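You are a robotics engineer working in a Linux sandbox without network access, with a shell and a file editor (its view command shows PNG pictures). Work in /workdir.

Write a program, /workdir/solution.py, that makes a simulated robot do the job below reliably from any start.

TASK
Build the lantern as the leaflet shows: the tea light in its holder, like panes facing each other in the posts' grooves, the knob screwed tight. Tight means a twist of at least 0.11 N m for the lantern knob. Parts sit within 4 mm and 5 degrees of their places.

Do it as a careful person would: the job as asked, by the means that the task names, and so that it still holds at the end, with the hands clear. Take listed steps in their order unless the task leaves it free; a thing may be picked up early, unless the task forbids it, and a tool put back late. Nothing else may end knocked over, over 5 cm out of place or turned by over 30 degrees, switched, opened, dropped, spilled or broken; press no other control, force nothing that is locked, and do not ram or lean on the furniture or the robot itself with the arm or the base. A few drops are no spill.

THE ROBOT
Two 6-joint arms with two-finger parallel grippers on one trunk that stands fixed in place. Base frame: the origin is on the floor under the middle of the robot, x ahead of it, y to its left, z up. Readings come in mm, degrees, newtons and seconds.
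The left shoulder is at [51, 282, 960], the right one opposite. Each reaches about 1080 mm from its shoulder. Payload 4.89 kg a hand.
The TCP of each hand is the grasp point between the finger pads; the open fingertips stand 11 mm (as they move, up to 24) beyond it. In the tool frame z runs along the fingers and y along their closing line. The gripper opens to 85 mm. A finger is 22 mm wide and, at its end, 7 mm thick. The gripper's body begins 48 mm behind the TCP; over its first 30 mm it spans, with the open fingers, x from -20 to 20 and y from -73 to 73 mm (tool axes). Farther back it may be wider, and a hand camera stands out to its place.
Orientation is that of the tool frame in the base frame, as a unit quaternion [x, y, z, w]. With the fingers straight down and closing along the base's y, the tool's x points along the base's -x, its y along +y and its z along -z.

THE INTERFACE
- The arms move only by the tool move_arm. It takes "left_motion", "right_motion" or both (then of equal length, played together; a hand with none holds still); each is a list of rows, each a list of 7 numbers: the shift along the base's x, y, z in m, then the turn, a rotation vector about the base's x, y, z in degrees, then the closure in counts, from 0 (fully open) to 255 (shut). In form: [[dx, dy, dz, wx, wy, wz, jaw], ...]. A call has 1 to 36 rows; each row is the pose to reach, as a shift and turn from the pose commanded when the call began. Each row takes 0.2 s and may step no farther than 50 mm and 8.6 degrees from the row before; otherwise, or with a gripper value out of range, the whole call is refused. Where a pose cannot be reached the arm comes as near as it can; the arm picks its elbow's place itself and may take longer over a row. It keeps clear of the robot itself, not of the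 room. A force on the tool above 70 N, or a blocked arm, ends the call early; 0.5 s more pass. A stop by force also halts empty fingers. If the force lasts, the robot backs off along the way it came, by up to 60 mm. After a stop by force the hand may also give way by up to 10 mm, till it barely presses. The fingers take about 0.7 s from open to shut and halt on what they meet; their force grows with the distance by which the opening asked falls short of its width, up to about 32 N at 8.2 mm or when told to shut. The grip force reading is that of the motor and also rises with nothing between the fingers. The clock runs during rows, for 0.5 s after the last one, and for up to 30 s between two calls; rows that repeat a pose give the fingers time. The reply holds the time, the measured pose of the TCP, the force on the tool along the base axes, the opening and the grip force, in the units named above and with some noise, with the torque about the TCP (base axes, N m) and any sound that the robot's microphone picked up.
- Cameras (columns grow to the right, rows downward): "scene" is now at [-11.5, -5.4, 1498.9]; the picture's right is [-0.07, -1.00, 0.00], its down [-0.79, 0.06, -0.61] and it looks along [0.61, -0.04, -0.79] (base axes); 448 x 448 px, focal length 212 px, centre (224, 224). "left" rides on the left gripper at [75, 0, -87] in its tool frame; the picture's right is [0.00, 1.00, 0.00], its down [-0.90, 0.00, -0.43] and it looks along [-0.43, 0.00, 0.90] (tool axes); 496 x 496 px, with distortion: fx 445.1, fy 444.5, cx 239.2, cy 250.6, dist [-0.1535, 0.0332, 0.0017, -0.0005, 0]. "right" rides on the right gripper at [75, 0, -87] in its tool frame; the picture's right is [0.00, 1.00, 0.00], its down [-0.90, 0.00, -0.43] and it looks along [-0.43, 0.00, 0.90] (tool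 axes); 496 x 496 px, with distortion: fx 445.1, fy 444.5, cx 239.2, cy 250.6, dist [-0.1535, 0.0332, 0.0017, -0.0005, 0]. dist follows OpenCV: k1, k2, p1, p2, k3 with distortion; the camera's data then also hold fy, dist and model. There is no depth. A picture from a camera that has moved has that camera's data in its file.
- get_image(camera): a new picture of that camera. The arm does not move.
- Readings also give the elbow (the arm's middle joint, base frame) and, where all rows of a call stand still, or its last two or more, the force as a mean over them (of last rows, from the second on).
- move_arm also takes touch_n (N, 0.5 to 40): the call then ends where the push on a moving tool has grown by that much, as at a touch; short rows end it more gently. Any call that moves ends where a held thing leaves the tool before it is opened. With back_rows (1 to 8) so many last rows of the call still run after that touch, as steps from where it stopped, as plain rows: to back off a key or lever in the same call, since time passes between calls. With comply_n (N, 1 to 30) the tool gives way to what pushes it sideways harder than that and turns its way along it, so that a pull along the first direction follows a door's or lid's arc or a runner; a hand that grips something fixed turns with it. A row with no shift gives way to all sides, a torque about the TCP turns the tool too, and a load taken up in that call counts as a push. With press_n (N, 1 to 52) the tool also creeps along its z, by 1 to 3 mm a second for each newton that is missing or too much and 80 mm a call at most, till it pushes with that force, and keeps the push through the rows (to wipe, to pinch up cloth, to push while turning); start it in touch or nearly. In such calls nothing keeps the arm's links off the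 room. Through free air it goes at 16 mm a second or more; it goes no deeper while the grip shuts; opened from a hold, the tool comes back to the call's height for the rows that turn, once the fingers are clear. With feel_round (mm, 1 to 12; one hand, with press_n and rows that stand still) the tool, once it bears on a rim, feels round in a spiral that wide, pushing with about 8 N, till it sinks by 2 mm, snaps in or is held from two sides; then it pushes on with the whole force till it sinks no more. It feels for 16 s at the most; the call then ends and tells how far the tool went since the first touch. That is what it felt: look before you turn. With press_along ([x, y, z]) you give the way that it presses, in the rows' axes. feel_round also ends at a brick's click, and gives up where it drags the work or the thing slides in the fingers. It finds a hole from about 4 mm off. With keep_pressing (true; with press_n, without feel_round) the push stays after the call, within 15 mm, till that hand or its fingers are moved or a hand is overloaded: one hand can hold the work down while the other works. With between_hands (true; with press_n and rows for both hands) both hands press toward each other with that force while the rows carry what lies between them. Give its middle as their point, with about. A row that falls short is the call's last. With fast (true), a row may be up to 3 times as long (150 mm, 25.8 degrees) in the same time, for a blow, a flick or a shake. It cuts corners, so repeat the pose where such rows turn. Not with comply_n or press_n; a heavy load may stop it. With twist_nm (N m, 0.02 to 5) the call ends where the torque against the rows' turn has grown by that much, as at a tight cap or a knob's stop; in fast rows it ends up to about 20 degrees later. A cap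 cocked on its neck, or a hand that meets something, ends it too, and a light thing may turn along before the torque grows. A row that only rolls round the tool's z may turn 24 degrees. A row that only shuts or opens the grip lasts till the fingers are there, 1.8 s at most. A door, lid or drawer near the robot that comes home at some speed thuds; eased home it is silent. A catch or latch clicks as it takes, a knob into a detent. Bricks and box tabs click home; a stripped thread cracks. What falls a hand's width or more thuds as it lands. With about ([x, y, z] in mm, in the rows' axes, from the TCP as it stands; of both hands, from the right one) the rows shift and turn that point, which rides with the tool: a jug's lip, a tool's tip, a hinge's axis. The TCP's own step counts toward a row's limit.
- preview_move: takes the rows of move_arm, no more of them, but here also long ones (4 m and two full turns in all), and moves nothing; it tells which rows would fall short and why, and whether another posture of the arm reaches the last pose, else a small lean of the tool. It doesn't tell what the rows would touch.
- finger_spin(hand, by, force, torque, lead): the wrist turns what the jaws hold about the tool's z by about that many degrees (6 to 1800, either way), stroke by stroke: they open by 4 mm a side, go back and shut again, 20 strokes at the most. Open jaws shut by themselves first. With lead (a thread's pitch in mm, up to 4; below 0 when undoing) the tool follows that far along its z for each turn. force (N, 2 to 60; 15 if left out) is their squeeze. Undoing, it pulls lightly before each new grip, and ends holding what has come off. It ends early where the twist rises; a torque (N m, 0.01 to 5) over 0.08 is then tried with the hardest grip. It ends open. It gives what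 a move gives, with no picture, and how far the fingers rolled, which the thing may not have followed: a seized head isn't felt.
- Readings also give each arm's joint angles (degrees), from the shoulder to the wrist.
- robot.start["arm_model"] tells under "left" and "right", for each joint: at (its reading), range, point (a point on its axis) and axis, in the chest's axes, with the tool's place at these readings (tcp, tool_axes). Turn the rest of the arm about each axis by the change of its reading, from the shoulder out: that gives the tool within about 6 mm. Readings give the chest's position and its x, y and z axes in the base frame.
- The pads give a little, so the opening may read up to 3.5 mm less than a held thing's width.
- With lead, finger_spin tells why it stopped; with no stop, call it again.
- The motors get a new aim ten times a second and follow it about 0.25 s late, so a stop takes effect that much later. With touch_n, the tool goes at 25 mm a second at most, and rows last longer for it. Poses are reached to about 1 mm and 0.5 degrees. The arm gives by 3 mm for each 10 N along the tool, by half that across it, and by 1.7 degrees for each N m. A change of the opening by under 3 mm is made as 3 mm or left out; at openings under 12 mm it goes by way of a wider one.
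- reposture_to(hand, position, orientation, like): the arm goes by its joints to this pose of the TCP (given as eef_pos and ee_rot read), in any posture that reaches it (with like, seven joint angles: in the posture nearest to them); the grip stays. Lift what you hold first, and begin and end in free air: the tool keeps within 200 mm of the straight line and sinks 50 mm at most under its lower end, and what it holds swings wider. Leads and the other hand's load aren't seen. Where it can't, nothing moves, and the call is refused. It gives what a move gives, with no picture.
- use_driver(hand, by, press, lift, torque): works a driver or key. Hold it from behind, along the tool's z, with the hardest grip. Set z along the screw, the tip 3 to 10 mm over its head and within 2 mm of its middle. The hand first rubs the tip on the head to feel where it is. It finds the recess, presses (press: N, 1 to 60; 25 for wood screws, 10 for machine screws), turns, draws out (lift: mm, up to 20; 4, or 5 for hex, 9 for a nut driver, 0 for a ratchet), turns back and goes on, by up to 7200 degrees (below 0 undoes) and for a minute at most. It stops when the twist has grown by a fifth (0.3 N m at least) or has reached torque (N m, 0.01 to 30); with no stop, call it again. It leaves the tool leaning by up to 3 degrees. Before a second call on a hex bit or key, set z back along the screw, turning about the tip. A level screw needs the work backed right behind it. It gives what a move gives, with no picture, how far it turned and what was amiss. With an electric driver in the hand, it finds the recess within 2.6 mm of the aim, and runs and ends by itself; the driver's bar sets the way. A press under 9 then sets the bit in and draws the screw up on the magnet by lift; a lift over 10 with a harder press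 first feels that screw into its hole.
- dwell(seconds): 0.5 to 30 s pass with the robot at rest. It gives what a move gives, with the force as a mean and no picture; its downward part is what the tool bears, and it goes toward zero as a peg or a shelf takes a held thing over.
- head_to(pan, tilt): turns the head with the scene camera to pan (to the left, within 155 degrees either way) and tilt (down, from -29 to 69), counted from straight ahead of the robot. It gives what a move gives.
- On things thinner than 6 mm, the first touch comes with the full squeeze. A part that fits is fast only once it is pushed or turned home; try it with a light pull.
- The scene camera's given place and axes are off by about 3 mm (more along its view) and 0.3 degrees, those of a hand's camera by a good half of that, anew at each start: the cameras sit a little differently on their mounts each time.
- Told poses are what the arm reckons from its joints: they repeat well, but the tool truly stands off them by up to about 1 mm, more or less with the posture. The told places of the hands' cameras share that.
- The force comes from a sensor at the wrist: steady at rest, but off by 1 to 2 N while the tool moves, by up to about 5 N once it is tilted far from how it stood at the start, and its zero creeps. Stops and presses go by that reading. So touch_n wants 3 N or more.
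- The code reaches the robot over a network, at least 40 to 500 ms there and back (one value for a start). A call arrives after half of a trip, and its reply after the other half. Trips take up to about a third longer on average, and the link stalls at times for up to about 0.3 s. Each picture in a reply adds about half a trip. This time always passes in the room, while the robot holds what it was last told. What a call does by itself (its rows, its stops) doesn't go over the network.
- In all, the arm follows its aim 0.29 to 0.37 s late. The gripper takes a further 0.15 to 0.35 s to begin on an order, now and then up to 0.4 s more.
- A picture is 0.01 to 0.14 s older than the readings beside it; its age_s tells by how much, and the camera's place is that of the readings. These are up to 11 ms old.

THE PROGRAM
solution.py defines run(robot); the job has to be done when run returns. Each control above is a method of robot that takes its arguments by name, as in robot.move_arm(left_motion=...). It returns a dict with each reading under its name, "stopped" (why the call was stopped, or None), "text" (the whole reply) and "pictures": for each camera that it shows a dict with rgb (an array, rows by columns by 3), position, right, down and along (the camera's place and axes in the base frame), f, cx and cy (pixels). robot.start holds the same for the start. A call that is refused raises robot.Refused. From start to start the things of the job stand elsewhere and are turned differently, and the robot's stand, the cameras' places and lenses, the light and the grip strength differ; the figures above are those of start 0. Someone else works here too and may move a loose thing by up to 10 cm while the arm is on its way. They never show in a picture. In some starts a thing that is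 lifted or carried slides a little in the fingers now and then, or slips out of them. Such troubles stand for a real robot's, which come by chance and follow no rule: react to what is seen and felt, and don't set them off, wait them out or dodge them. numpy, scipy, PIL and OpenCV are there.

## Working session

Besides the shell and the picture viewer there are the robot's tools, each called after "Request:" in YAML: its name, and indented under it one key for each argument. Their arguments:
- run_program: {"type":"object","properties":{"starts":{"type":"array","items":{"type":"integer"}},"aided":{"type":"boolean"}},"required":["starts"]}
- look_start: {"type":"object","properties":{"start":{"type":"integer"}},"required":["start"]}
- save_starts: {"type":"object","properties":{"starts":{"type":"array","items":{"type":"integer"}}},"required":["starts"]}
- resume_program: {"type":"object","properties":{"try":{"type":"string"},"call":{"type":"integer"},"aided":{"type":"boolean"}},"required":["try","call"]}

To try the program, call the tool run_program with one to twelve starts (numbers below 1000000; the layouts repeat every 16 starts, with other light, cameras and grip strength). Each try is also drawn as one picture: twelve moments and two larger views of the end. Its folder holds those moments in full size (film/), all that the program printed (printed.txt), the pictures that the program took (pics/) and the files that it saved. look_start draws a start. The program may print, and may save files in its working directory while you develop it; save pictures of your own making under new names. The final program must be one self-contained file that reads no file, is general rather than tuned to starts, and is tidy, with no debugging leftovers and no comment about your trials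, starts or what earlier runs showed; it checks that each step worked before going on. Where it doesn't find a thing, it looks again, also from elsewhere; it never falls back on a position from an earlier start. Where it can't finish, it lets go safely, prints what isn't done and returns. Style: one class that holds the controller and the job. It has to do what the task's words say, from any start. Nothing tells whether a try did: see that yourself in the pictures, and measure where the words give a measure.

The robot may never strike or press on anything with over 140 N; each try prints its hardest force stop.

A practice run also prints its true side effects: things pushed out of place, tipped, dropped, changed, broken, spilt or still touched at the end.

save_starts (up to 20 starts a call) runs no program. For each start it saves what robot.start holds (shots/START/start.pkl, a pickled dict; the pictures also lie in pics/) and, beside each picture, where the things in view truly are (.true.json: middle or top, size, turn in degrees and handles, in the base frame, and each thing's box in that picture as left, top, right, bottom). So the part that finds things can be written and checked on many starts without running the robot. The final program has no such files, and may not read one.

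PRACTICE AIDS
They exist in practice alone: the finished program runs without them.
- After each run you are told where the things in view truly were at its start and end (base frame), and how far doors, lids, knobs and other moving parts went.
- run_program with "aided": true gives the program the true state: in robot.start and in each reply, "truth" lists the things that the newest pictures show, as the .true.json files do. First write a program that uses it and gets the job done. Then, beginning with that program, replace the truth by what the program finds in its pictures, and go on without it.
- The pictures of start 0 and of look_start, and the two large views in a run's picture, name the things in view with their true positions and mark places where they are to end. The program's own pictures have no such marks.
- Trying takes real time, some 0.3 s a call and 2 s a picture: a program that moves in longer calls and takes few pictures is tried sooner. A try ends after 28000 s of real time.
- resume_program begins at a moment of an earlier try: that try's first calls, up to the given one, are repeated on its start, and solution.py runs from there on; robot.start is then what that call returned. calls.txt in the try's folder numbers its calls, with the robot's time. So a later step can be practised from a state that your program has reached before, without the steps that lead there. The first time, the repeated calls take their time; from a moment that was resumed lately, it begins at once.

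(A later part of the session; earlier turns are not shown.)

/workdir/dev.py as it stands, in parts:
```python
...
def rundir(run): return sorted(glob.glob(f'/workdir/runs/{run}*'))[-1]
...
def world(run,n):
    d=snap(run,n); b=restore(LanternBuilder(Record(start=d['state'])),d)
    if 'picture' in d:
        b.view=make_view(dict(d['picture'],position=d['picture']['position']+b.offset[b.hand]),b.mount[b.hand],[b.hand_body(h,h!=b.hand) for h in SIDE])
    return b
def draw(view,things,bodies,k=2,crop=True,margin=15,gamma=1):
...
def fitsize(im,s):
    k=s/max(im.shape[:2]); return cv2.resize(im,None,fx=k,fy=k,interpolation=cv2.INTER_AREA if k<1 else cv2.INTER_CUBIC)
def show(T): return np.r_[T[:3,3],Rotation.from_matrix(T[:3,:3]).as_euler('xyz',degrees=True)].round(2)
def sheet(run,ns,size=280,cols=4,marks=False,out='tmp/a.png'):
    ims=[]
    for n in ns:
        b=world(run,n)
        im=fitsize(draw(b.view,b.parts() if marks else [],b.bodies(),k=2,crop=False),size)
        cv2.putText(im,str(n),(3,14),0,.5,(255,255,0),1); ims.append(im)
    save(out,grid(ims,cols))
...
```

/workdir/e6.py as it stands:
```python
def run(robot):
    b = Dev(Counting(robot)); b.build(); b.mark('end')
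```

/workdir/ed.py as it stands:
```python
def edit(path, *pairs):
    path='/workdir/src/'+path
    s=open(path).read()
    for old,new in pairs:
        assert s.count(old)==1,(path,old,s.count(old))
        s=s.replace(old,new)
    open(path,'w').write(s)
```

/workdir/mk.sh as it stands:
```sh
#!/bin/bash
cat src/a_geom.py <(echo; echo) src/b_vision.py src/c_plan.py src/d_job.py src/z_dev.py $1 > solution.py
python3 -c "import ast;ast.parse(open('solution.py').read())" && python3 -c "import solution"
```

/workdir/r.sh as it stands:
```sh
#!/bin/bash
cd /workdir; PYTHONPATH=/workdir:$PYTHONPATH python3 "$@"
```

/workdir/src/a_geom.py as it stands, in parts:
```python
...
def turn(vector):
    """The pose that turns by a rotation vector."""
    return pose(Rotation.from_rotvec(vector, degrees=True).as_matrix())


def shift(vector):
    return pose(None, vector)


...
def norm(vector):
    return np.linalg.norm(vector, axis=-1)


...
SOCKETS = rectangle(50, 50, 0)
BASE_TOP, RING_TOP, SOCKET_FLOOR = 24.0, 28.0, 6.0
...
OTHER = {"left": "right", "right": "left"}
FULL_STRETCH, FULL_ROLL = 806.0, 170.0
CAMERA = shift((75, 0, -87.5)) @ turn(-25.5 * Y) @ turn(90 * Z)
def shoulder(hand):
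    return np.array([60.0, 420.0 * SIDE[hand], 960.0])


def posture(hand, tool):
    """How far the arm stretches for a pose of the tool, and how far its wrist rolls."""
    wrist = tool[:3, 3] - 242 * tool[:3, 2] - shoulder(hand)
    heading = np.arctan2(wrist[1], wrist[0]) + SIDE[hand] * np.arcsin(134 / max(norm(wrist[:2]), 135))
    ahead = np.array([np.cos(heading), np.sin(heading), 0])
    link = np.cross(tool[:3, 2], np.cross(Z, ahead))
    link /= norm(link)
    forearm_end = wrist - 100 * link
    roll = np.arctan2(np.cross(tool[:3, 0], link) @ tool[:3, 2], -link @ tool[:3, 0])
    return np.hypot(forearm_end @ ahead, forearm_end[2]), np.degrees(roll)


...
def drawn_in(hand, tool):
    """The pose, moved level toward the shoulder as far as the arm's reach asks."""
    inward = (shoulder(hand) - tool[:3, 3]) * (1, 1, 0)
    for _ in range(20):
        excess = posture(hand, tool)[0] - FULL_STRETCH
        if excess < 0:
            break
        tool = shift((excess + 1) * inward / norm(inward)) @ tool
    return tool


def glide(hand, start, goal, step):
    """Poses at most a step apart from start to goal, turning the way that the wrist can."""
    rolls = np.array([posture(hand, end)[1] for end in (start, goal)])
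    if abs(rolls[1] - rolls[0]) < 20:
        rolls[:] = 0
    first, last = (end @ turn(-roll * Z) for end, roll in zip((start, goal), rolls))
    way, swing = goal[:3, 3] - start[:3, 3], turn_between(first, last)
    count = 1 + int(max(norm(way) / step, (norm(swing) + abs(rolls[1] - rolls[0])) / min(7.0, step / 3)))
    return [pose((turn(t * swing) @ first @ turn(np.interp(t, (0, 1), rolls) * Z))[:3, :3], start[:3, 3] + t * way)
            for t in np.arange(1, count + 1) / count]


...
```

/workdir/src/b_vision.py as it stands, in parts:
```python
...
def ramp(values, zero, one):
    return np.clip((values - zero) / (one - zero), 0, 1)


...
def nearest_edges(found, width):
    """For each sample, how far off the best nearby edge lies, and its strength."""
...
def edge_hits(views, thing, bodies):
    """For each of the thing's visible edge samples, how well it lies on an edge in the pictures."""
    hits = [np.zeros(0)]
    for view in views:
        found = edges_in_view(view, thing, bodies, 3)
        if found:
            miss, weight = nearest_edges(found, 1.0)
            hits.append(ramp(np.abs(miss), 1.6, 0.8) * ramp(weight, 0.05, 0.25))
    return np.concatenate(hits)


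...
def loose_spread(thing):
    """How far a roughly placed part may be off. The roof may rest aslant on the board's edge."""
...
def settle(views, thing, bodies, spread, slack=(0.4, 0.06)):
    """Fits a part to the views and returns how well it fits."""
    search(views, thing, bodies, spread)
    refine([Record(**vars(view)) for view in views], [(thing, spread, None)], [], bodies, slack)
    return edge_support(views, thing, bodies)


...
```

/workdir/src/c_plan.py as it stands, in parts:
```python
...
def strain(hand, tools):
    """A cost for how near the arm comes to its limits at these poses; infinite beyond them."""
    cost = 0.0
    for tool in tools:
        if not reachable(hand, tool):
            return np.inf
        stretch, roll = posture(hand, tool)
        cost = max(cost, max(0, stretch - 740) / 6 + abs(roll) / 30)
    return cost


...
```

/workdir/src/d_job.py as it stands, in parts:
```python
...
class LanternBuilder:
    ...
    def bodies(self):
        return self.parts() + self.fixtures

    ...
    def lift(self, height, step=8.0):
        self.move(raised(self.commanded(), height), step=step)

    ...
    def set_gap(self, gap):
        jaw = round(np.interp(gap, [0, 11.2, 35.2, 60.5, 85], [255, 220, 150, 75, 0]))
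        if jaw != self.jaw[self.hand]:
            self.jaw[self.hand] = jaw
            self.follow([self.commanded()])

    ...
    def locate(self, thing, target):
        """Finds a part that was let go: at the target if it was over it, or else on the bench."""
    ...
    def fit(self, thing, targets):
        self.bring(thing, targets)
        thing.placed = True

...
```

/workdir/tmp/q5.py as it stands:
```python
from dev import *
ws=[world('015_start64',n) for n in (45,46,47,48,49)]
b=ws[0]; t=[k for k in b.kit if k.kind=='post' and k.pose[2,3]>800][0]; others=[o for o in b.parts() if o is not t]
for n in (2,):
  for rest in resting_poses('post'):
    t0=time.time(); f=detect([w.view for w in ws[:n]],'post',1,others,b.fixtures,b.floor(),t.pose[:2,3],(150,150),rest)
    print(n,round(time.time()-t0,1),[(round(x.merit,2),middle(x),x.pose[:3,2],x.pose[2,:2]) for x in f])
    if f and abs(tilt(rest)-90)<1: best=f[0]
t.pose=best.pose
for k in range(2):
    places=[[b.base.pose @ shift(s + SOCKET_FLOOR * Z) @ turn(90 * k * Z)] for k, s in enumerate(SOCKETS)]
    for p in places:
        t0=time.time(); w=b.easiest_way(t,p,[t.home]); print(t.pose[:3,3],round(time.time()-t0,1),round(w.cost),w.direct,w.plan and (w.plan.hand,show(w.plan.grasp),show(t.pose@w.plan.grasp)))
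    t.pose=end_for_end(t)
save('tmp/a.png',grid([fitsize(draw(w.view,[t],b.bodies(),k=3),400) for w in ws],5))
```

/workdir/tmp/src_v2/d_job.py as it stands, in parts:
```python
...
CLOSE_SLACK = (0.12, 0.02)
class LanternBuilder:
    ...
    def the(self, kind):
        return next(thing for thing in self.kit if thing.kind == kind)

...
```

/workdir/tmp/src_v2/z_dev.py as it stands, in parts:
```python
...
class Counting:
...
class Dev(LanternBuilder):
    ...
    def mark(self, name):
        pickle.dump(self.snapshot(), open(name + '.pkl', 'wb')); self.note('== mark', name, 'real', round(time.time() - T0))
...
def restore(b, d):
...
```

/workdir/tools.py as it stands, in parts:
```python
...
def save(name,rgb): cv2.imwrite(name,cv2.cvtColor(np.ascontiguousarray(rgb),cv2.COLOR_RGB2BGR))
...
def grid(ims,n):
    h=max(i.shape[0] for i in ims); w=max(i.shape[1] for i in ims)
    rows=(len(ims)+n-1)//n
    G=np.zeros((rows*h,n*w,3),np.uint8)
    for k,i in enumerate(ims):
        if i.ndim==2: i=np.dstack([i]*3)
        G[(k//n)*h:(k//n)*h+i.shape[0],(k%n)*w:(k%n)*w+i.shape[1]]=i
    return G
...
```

View /workdir/tmp/a.png

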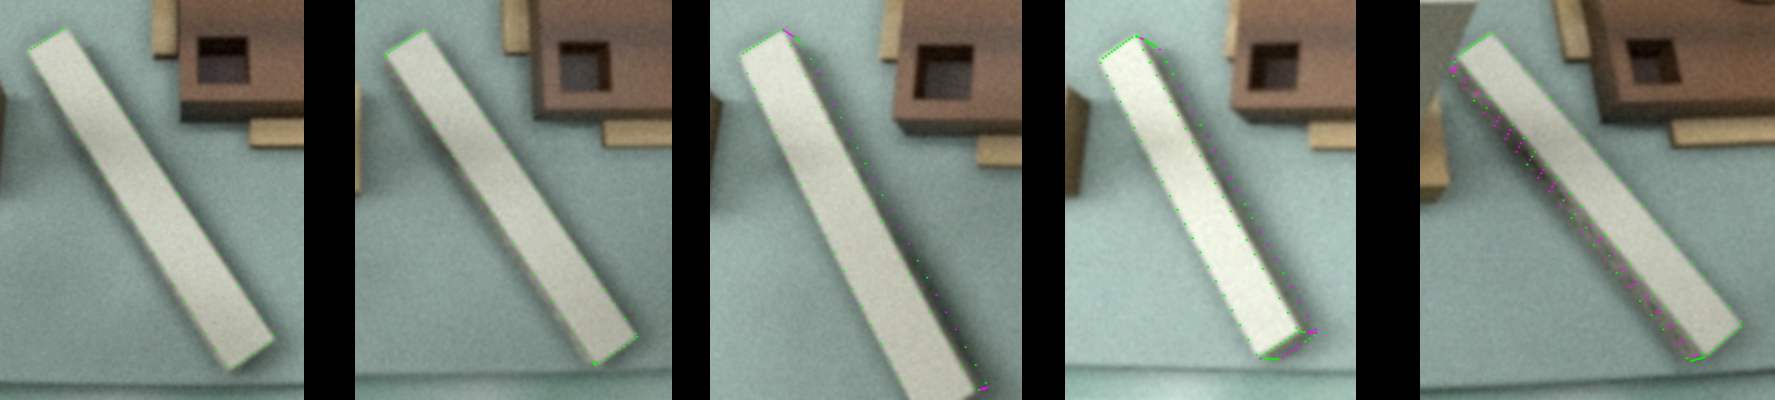

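```bash
cd /workdir && python3 - <<'E'
from ed import edit
edit('a_geom.py',
('FULL_STRETCH, FULL_ROLL = 806.0, 170.0','FULL_STRETCH, FULL_ROLL, LOWEST_FOREARM = 806.0, 170.0, 850.0'),
('"""How far the arm stretches for a pose of the tool, and how far its wrist rolls."""','"""How far the arm stretches for a pose of the tool, how far its wrist rolls, and how high its forearm ends."""'),
('''    return np.hypot(forearm_end @ ahead, forearm_end[2]), np.degrees(roll)
''','''    return Record(stretch=np.hypot(forearm_end @ ahead, forearm_end[2]), roll=np.degrees(roll),
                  height=(shoulder(hand) + forearm_end)[2])
'''),
('''    stretch, roll = posture(hand, tool)
    return 280 < stretch < FULL_STRETCH and abs(roll) < FULL_ROLL
''','''    arm = posture(hand, tool)
    return 280 < arm.stretch < FULL_STRETCH and abs(arm.roll) < FULL_ROLL and arm.height > LOWEST_FOREARM
'''),
('posture(hand, tool)[0] - FULL','posture(hand, tool).stretch - FULL'),
('posture(hand, end)[1]','posture(hand, end).roll'))
edit('c_plan.py',('''        stretch, roll = posture(hand, tool)
        cost = max(cost, max(0, stretch - 740) / 6 + abs(roll) / 30)
''','''        arm = posture(hand, tool)
        cost = max(cost, max(0, arm.stretch - 740) / 6 + abs(arm.roll) / 30 + max(0, 940 - arm.height) / 2)
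'''))
E
./r.sh tmp/q5.py | tail -4; cat > e8.py <<'E'
def run(robot):
    b = restore(Dev(Counting(robot)), '/workdir/runs/015_start64/mishap119.pkl')
    t = b.held; b.held = None
    target = b.base.pose @ shift(SOCKETS[1] + SOCKET_FLOOR * Z) @ turn(90 * Z)
    b.set_gap(34); b.lift(50, step=15.0); b.locate(t, target)
    try: b.fit(t, [target])
    finally: b.mark('end')
E
./mk.sh e8.py
```

```text
[692.17  14.57 778.29] 1.2 85 True ('right', array([ -0.  , -19.76, 114.1 , 180.  ,  60.  , -90.  ]), array([594.9 , -45.22, 797.56, 170.8 , -29.83,  37.54]))
[692.17  14.57 778.29] 1.7 101 False ('left', array([  -0.  ,  -17.53,  117.18, -180.  ,   48.  ,  -90.  ]), array([592.49, -47.16, 795.34, 169.3 , -41.65,  40.09]))
[692.17  14.57 778.29] 0.9 72 True ('left', array([ -0.  , -15.7 , 118.94, 180.  ,  40.  , -90.  ]), array([591.15, -48.32, 793.53, 167.67, -49.49,  42.37]))
[692.17  14.57 778.29] 0.9 71 True ('left', array([  -0.  ,  -17.53,  117.18, -180.  ,   48.  ,  -90.  ]), array([592.49, -47.16, 795.34, 169.3 , -41.65,  40.09]))
```

Request:
resume_program:
  try: "015_start64"
  call: 119

```text
start 64: the program ran to its end; ended at 349 s after 72 calls; force stops 0; side effects: none; picture: runs/016_start64/film.png
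truly, at the start (base frame, mm): tea light holder middle [766.0, 12.0, 776.0], turned -65.0 degrees; battery tea light middle [745.0, -235.0, 790.0], turned -90.0 degrees; lantern post middle [655.0, 55.0, 836.0], turned 0.0 degrees; lantern post middle [655.0, 110.0, 836.0], turned -90.0 degrees; lantern post middle [655.0, 165.0, 836.0], turned 180.0 degrees; lantern post middle [655.0, 220.0, 836.0], turned -90.0 degrees; berry pane middle [766.0, 235.0, 821.0], turned -90.0 degrees; blue flower pane middle [766.0, 100.0, 821.0], turned -90.0 degrees; berry pane middle [826.0, 100.0, 821.0], turned -90.0 degrees; blue flower pane middle [826.0, 235.0, 821.0], turned -90.0 degrees; lantern top frame middle [657.0, -355.0, 777.0], turned -90.0 degrees; lantern roof middle [906.0, -303.0, 802.0], turned -30.0 degrees; lantern knob middle [851.0, -164.0, 783.0], turned -115.0 degrees; lantern base middle [730.0, -100.0, 783.0], turned -90.0 degrees; lantern work board middle [735.0, -100.0, 775.0], turned -90.0 degrees
truly, at the end (base frame, mm): tea light holder middle [730.0, -100.0, 800.0], turned -110.0 degrees; battery tea light middle [730.0, -100.0, 817.0], turned -90.0 degrees; lantern post middle [655.0, 55.0, 836.0], turned 0.0 degrees; lantern post middle [655.0, 110.0, 836.0], turned -90.0 degrees; lantern post middle [780.0, -150.0, 842.0], turned 90.0 degrees; berry pane middle [766.0, 235.0, 821.0], turned -90.0 degrees; blue flower pane middle [766.0, 100.0, 821.0], turned -90.0 degrees; berry pane middle [826.0, 100.0, 821.0], turned -90.0 degrees; lantern top frame middle [657.0, -355.0, 777.0], turned -90.0 degrees; lantern roof middle [906.0, -303.0, 802.0], turned -30.0 degrees; lantern knob middle [851.0, -164.0, 783.0], turned -115.0 degrees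; lantern base middle [730.0, -100.0, 783.0], turned -90.0 degrees; lantern work board middle [735.0, -100.0, 775.0], turned -90.0 degrees; lantern leaflet middle [1049.0, 24.0, 893.0], turned -91.0 degrees; drying box door middle [1101.0, -376.0, 887.0], turned to 0.0 degrees (shut 0.0, open 110.0)
truly, parts that move: drying box door turns from 0 (shut) to 110 (open) degrees: 0 at the start, 0 to 0 on the way, 0 at the end
```

```bash
cd /workdir && cut -c1-170 runs/016_start64/log.txt; cat > tmp/q1.py <<'E'
from dev import *
import sys
ns=[int(f[-7:-4]) for f in sorted(glob.glob(rundir(sys.argv[1])+'/v*.pkl'))]
sheet(sys.argv[1],ns[int(sys.argv[2]):int(sys.argv[3])],size=300,cols=5,marks=True)
E
./r.sh tmp/q1.py 016 1 16
```

```text
[241] c126 v2 FOUND post [692.24  14.2  778.38 -90.2   10.23 122.85] moved [ -41.71   49.1  -150.85]
[241] c126 v2 placed post 0.84 [164.59  87.56   3.49 -90.26  10.22  32.84]
[241] c126 v2 == mark take126 real 429
[241] c126 v2 plan post left 70 [592.1  -46.85 795.22 166.31 -41.38  42.  ] [654.94 164.73 768.93   0.     0.   -91.11]
[263] c131 v3 sight post 1.0 [-0.93  0.7  -0.52  0.37 -9.12  0.06]
[264] c133 v4 sight post 0.99 [-0.25  0.01 -0.15  0.09 -0.54 -0.01]
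[268] c136 v5 sight post 1.0 [-0.12  0.3   0.13 -0.12 -0.63 -0.03]
[271] c138 v5 gap 18.1 39.8 [591.7, -48.3, 831.8]
[282] c143 v7 grip 0.84 [ 0.3   0.11  0.15 -0.01 -3.57  0.11] off [-0.  0. -0.] at [-0.87  6.69 50.87  3.72  0.45 -0.05]
[283] c146 v9 grip 0.88 [ 0.76  0.12  0.42  0.1  -0.25  0.28] off [-0.  0. -0.] at [-0.42  1.   33.35  0.74  0.29 -0.32]
[295] c152 v9 tap from [ 0.04 -0.25 25.99] to [ 0.44 -0.15  0.49] [0.6, -1.4, 2.0]
[295] c154 v11 grip 0.85 [ 0.44  0.08  0.03 -0.05  0.06 -0.19] off [-0.  0. -0.] at [0.24 0.03 0.14 0.17 0.22 0.36]
[298] c158 v13 placed post 0.83 [ 0.6  -0.08  0.59  0.21  0.16  0.16]
[298] c158 v13 == mark take158 real 562
[298] c158 v13 plan post right 11 [ 654.39  163.8   892.72 -179.79    0.16  -90.95] [ 779.8  -150.39  774.94    0.04    0.04   90.  ]
[310] c163 v14 sight post 0.96 [ 0.22  0.67  0.01 -0.04  0.09 -0.29]
[311] c165 v15 sight post 0.91 [ 0.11 -0.55  0.   -0.06 -0.12 -1.02]
[316] c168 v16 sight post 0.88 [-0.34 -0.2   0.   -0.18 -0.06  0.47]
[320] c170 v16 gap 18.1 39.9 [655.6, 164.4, 927.9]
[331] c175 v18 grip 0.92 [-0.94 -0.32 -0.07 -0.08  0.25 -0.3 ] off [-0.11  0.14 -0.19] at [-0.52  0.2  46.07 -0.04 -0.21  0.29]
[333] c178 v20 grip 0.93 [-0.19  0.05  0.13  0.03  0.08 -0.02] off [-0.19 -0.02  0.  ] at [ 0.65  0.48 29.75 -0.02 -0.29  0.31]
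[346] c185 v20 tap from [-0.26 -0.67 22.35] to [-0.06 -0.07  0.45] [-0.1, 0.2, 0.8]
[346] c187 v22 grip 0.93 [-0.12  0.05  0.4  -0.    0.13 -0.  ] off [ 0.13 -0.13  0.12] at [-0.07 -0.12  0.17 -0.02  0.07  0.31]
[349] c191 v24 placed post 0.91 [-0.26 -0.1   0.7  -0.09  0.09  0.54]
[349] c191 v24 == mark end real 695
```

View /workdir/tmp/a.png

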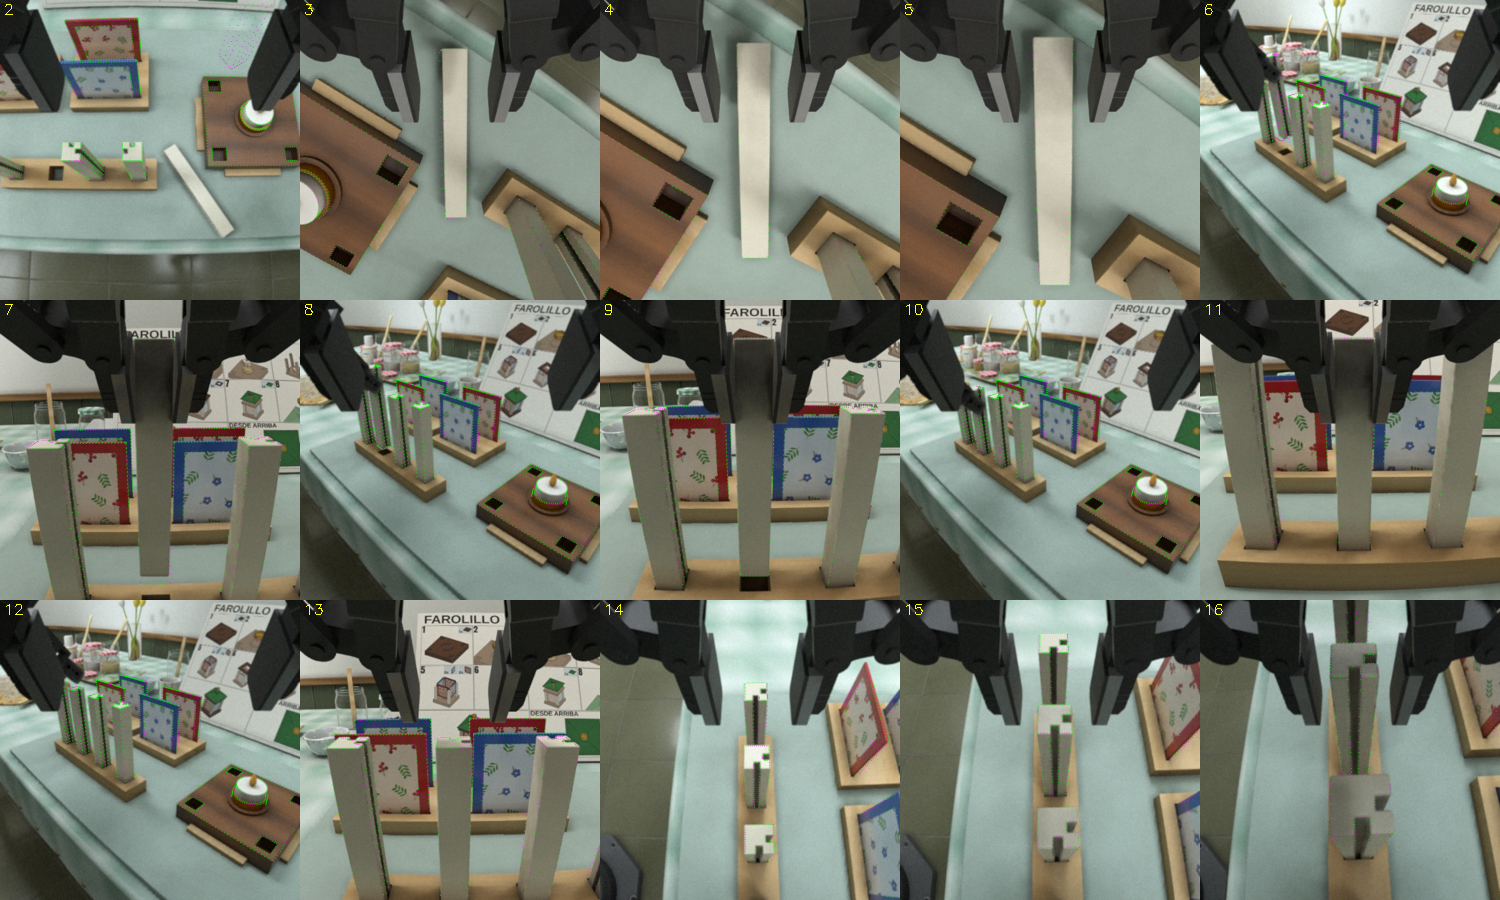

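```bash
cd /workdir && grep "sight \(knob\|light\|holder\|roof\)" runs/015_*/log.txt | awk '{split($1,a,"/"); k=substr(a[2],10) $5; if (k!=p) printf "; %s", k; p=k; printf " %s", $6; if ($6<0.75) printf "(%s)", $3}' | tr ';' '\n' | sort -k1.4 | tr '\n' ';'
```

```text
; 67holder 0.82 0.92 0.92; 64holder 0.9 0.92 0.9; 75holder 0.92 0.86 0.89; 70holder 0.93 0.95 0.93; 68holder 0.93 0.95 0.96; 66holder 0.95 0.94 0.92; 65holder 0.96 0.9 0.92; 74holder 0.96 0.97 0.94; 71holder 0.97 0.91 0.91; 69holder 0.97 0.94 0.94; 73holder 0.98 0.9 0.93; 72holder 0.98 0.93 0.93; 69knob 0.9 0.9 0.69(v156); 66knob 0.9 0.94 0.94; 71knob 0.93 0.95 0.96; 67knob 0.93 0.97 0.93; 74knob 0.94 0.91 0.92; 65knob 0.96 0.94 0.95; 72knob 0.96 0.97 1.0; 71knob 0.97 0.32(v164) 0.95 0.88 0.76; 75knob 0.97 0.69(v158) 0.65(v159); 72knob 0.97 0.85 0.87; 70knob 0.97 0.92 0.9; 68knob 0.97 0.96 0.92; 67knob 0.98 0.95 0.79; 73knob 1.0 0.93 0.93; 75light 0.94 0.86 0.9; 64light 0.95 0.84 0.71(v33); 65light 0.95 0.91 0.88; 66light 0.95 0.93 0.76; 69light 0.95 0.93 0.86; 73light 0.97 0.06(v32) 0.98 0.97 0.94; 71light 0.97 0.9 0.78; 72light 0.98 0.86 0.82; 68light 0.98 0.89 0.83; 70light 0.98 0.9 0.76; 74light 0.98 0.91 0.86; 67light 0.98 0.94 0.87; 75roof 0.87 0.85 0.87 0.88 0.87 0.85; 70roof 0.9 0.87 0.9; 72roof 0.92 0.91 0.93; 69roof 0.92 0.96 0.9; 65roof 0.94 0.93 0.9; 66roof 0.95 0.92 0.93; 71roof 0.95 0.97 0.94; 73roof 0.96 0.91 0.95; 68roof 0.96 0.94 0.95; 74roof 0.98 0.97 0.95; 67roof 0.99 0.91 0.88;
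```

```bash
cd /workdir && cat > tmp/q1.py <<'E'
from dev import *
ims=[]
for run,n,kind in (('015_start69',156,'knob'),('015_start75',158,'knob'),('015_start75',159,'knob'),('015_start64',33,'light'),('015_start66',33,'light')):
    b=world(run,n); t=b.the(kind); share=.5 if n==158 else .3
    s=settle([b.view],t,b.bodies(),loose_spread(t)*(share,share,.1*share,1,1,share),CLOSE_SLACK); print(s,show(t.pose))
    ims.append(fitsize(draw(b.view,[t],b.bodies(),k=3,crop=True,margin=25),330))
save('tmp/a.png',grid(ims,5))
E
./r.sh tmp/q1.py
```

```text
0.7435053192846779 [ 861.52 -236.72  760.72   -0.14   -0.05    0.  ]
0.7499587870505627 [894.51 -91.48 768.55  -0.51  -0.42   0.  ]
0.6737828906642866 [894.87 -91.21 768.5   -0.09  -0.72  -0.  ]
0.7140043900589833 [ 744.17 -235.37  768.96   -0.32   -0.63    0.  ]
0.8564662926843092 [ 794.28 -236.88  769.06   -1.37   -0.8     0.01]
```

View /workdir/tmp/a.png

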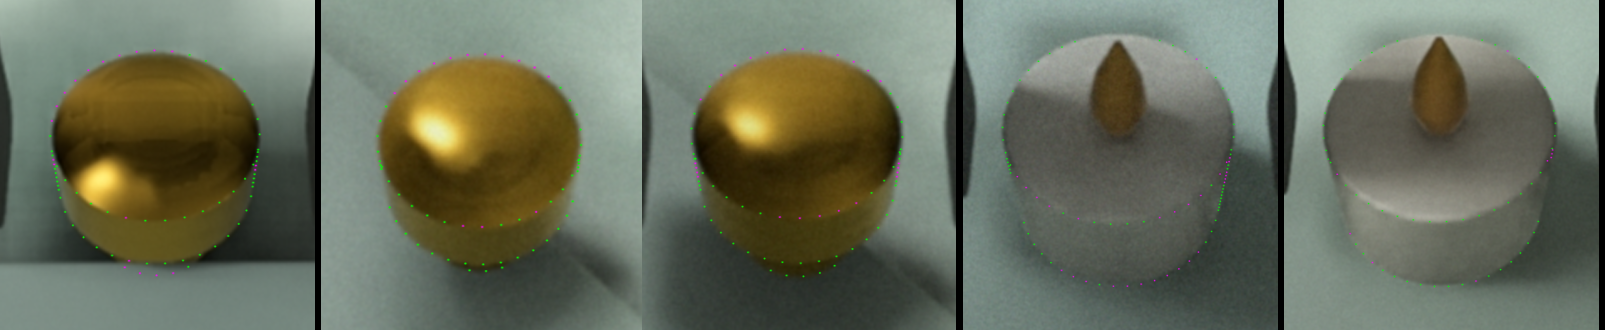

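```bash
cd /workdir && python3 - <<'E'
from ed import edit
edit('b_vision.py',('''            miss, weight = nearest_edges(found, 1.0)
            hits.append(ramp(np.abs(miss), 1.6, 0.8) * ramp(weight, 0.05, 0.25))
''','''            width = np.clip(0.4 * norm(found.slope).mean(), 1.0, 1.8)
            miss, weight = nearest_edges(found, width)
            hits.append(ramp(np.abs(miss) / width, 1.6, 0.8) * ramp(weight, 0.05, 0.25))
'''))
E
./r.sh tmp/q1.py; ./mk.sh e6.py
```

```text
0.8950013013099396 [ 861.52 -236.72  760.72   -0.14   -0.05    0.  ]
0.8741006575254268 [894.51 -91.48 768.55  -0.51  -0.42   0.  ]
0.8286269508636864 [894.87 -91.21 768.5   -0.09  -0.72  -0.  ]
0.7881745515562587 [ 744.17 -235.37  768.96   -0.32   -0.63    0.  ]
0.9392581843513211 [ 794.28 -236.88  769.06   -1.37   -0.8     0.01]
```

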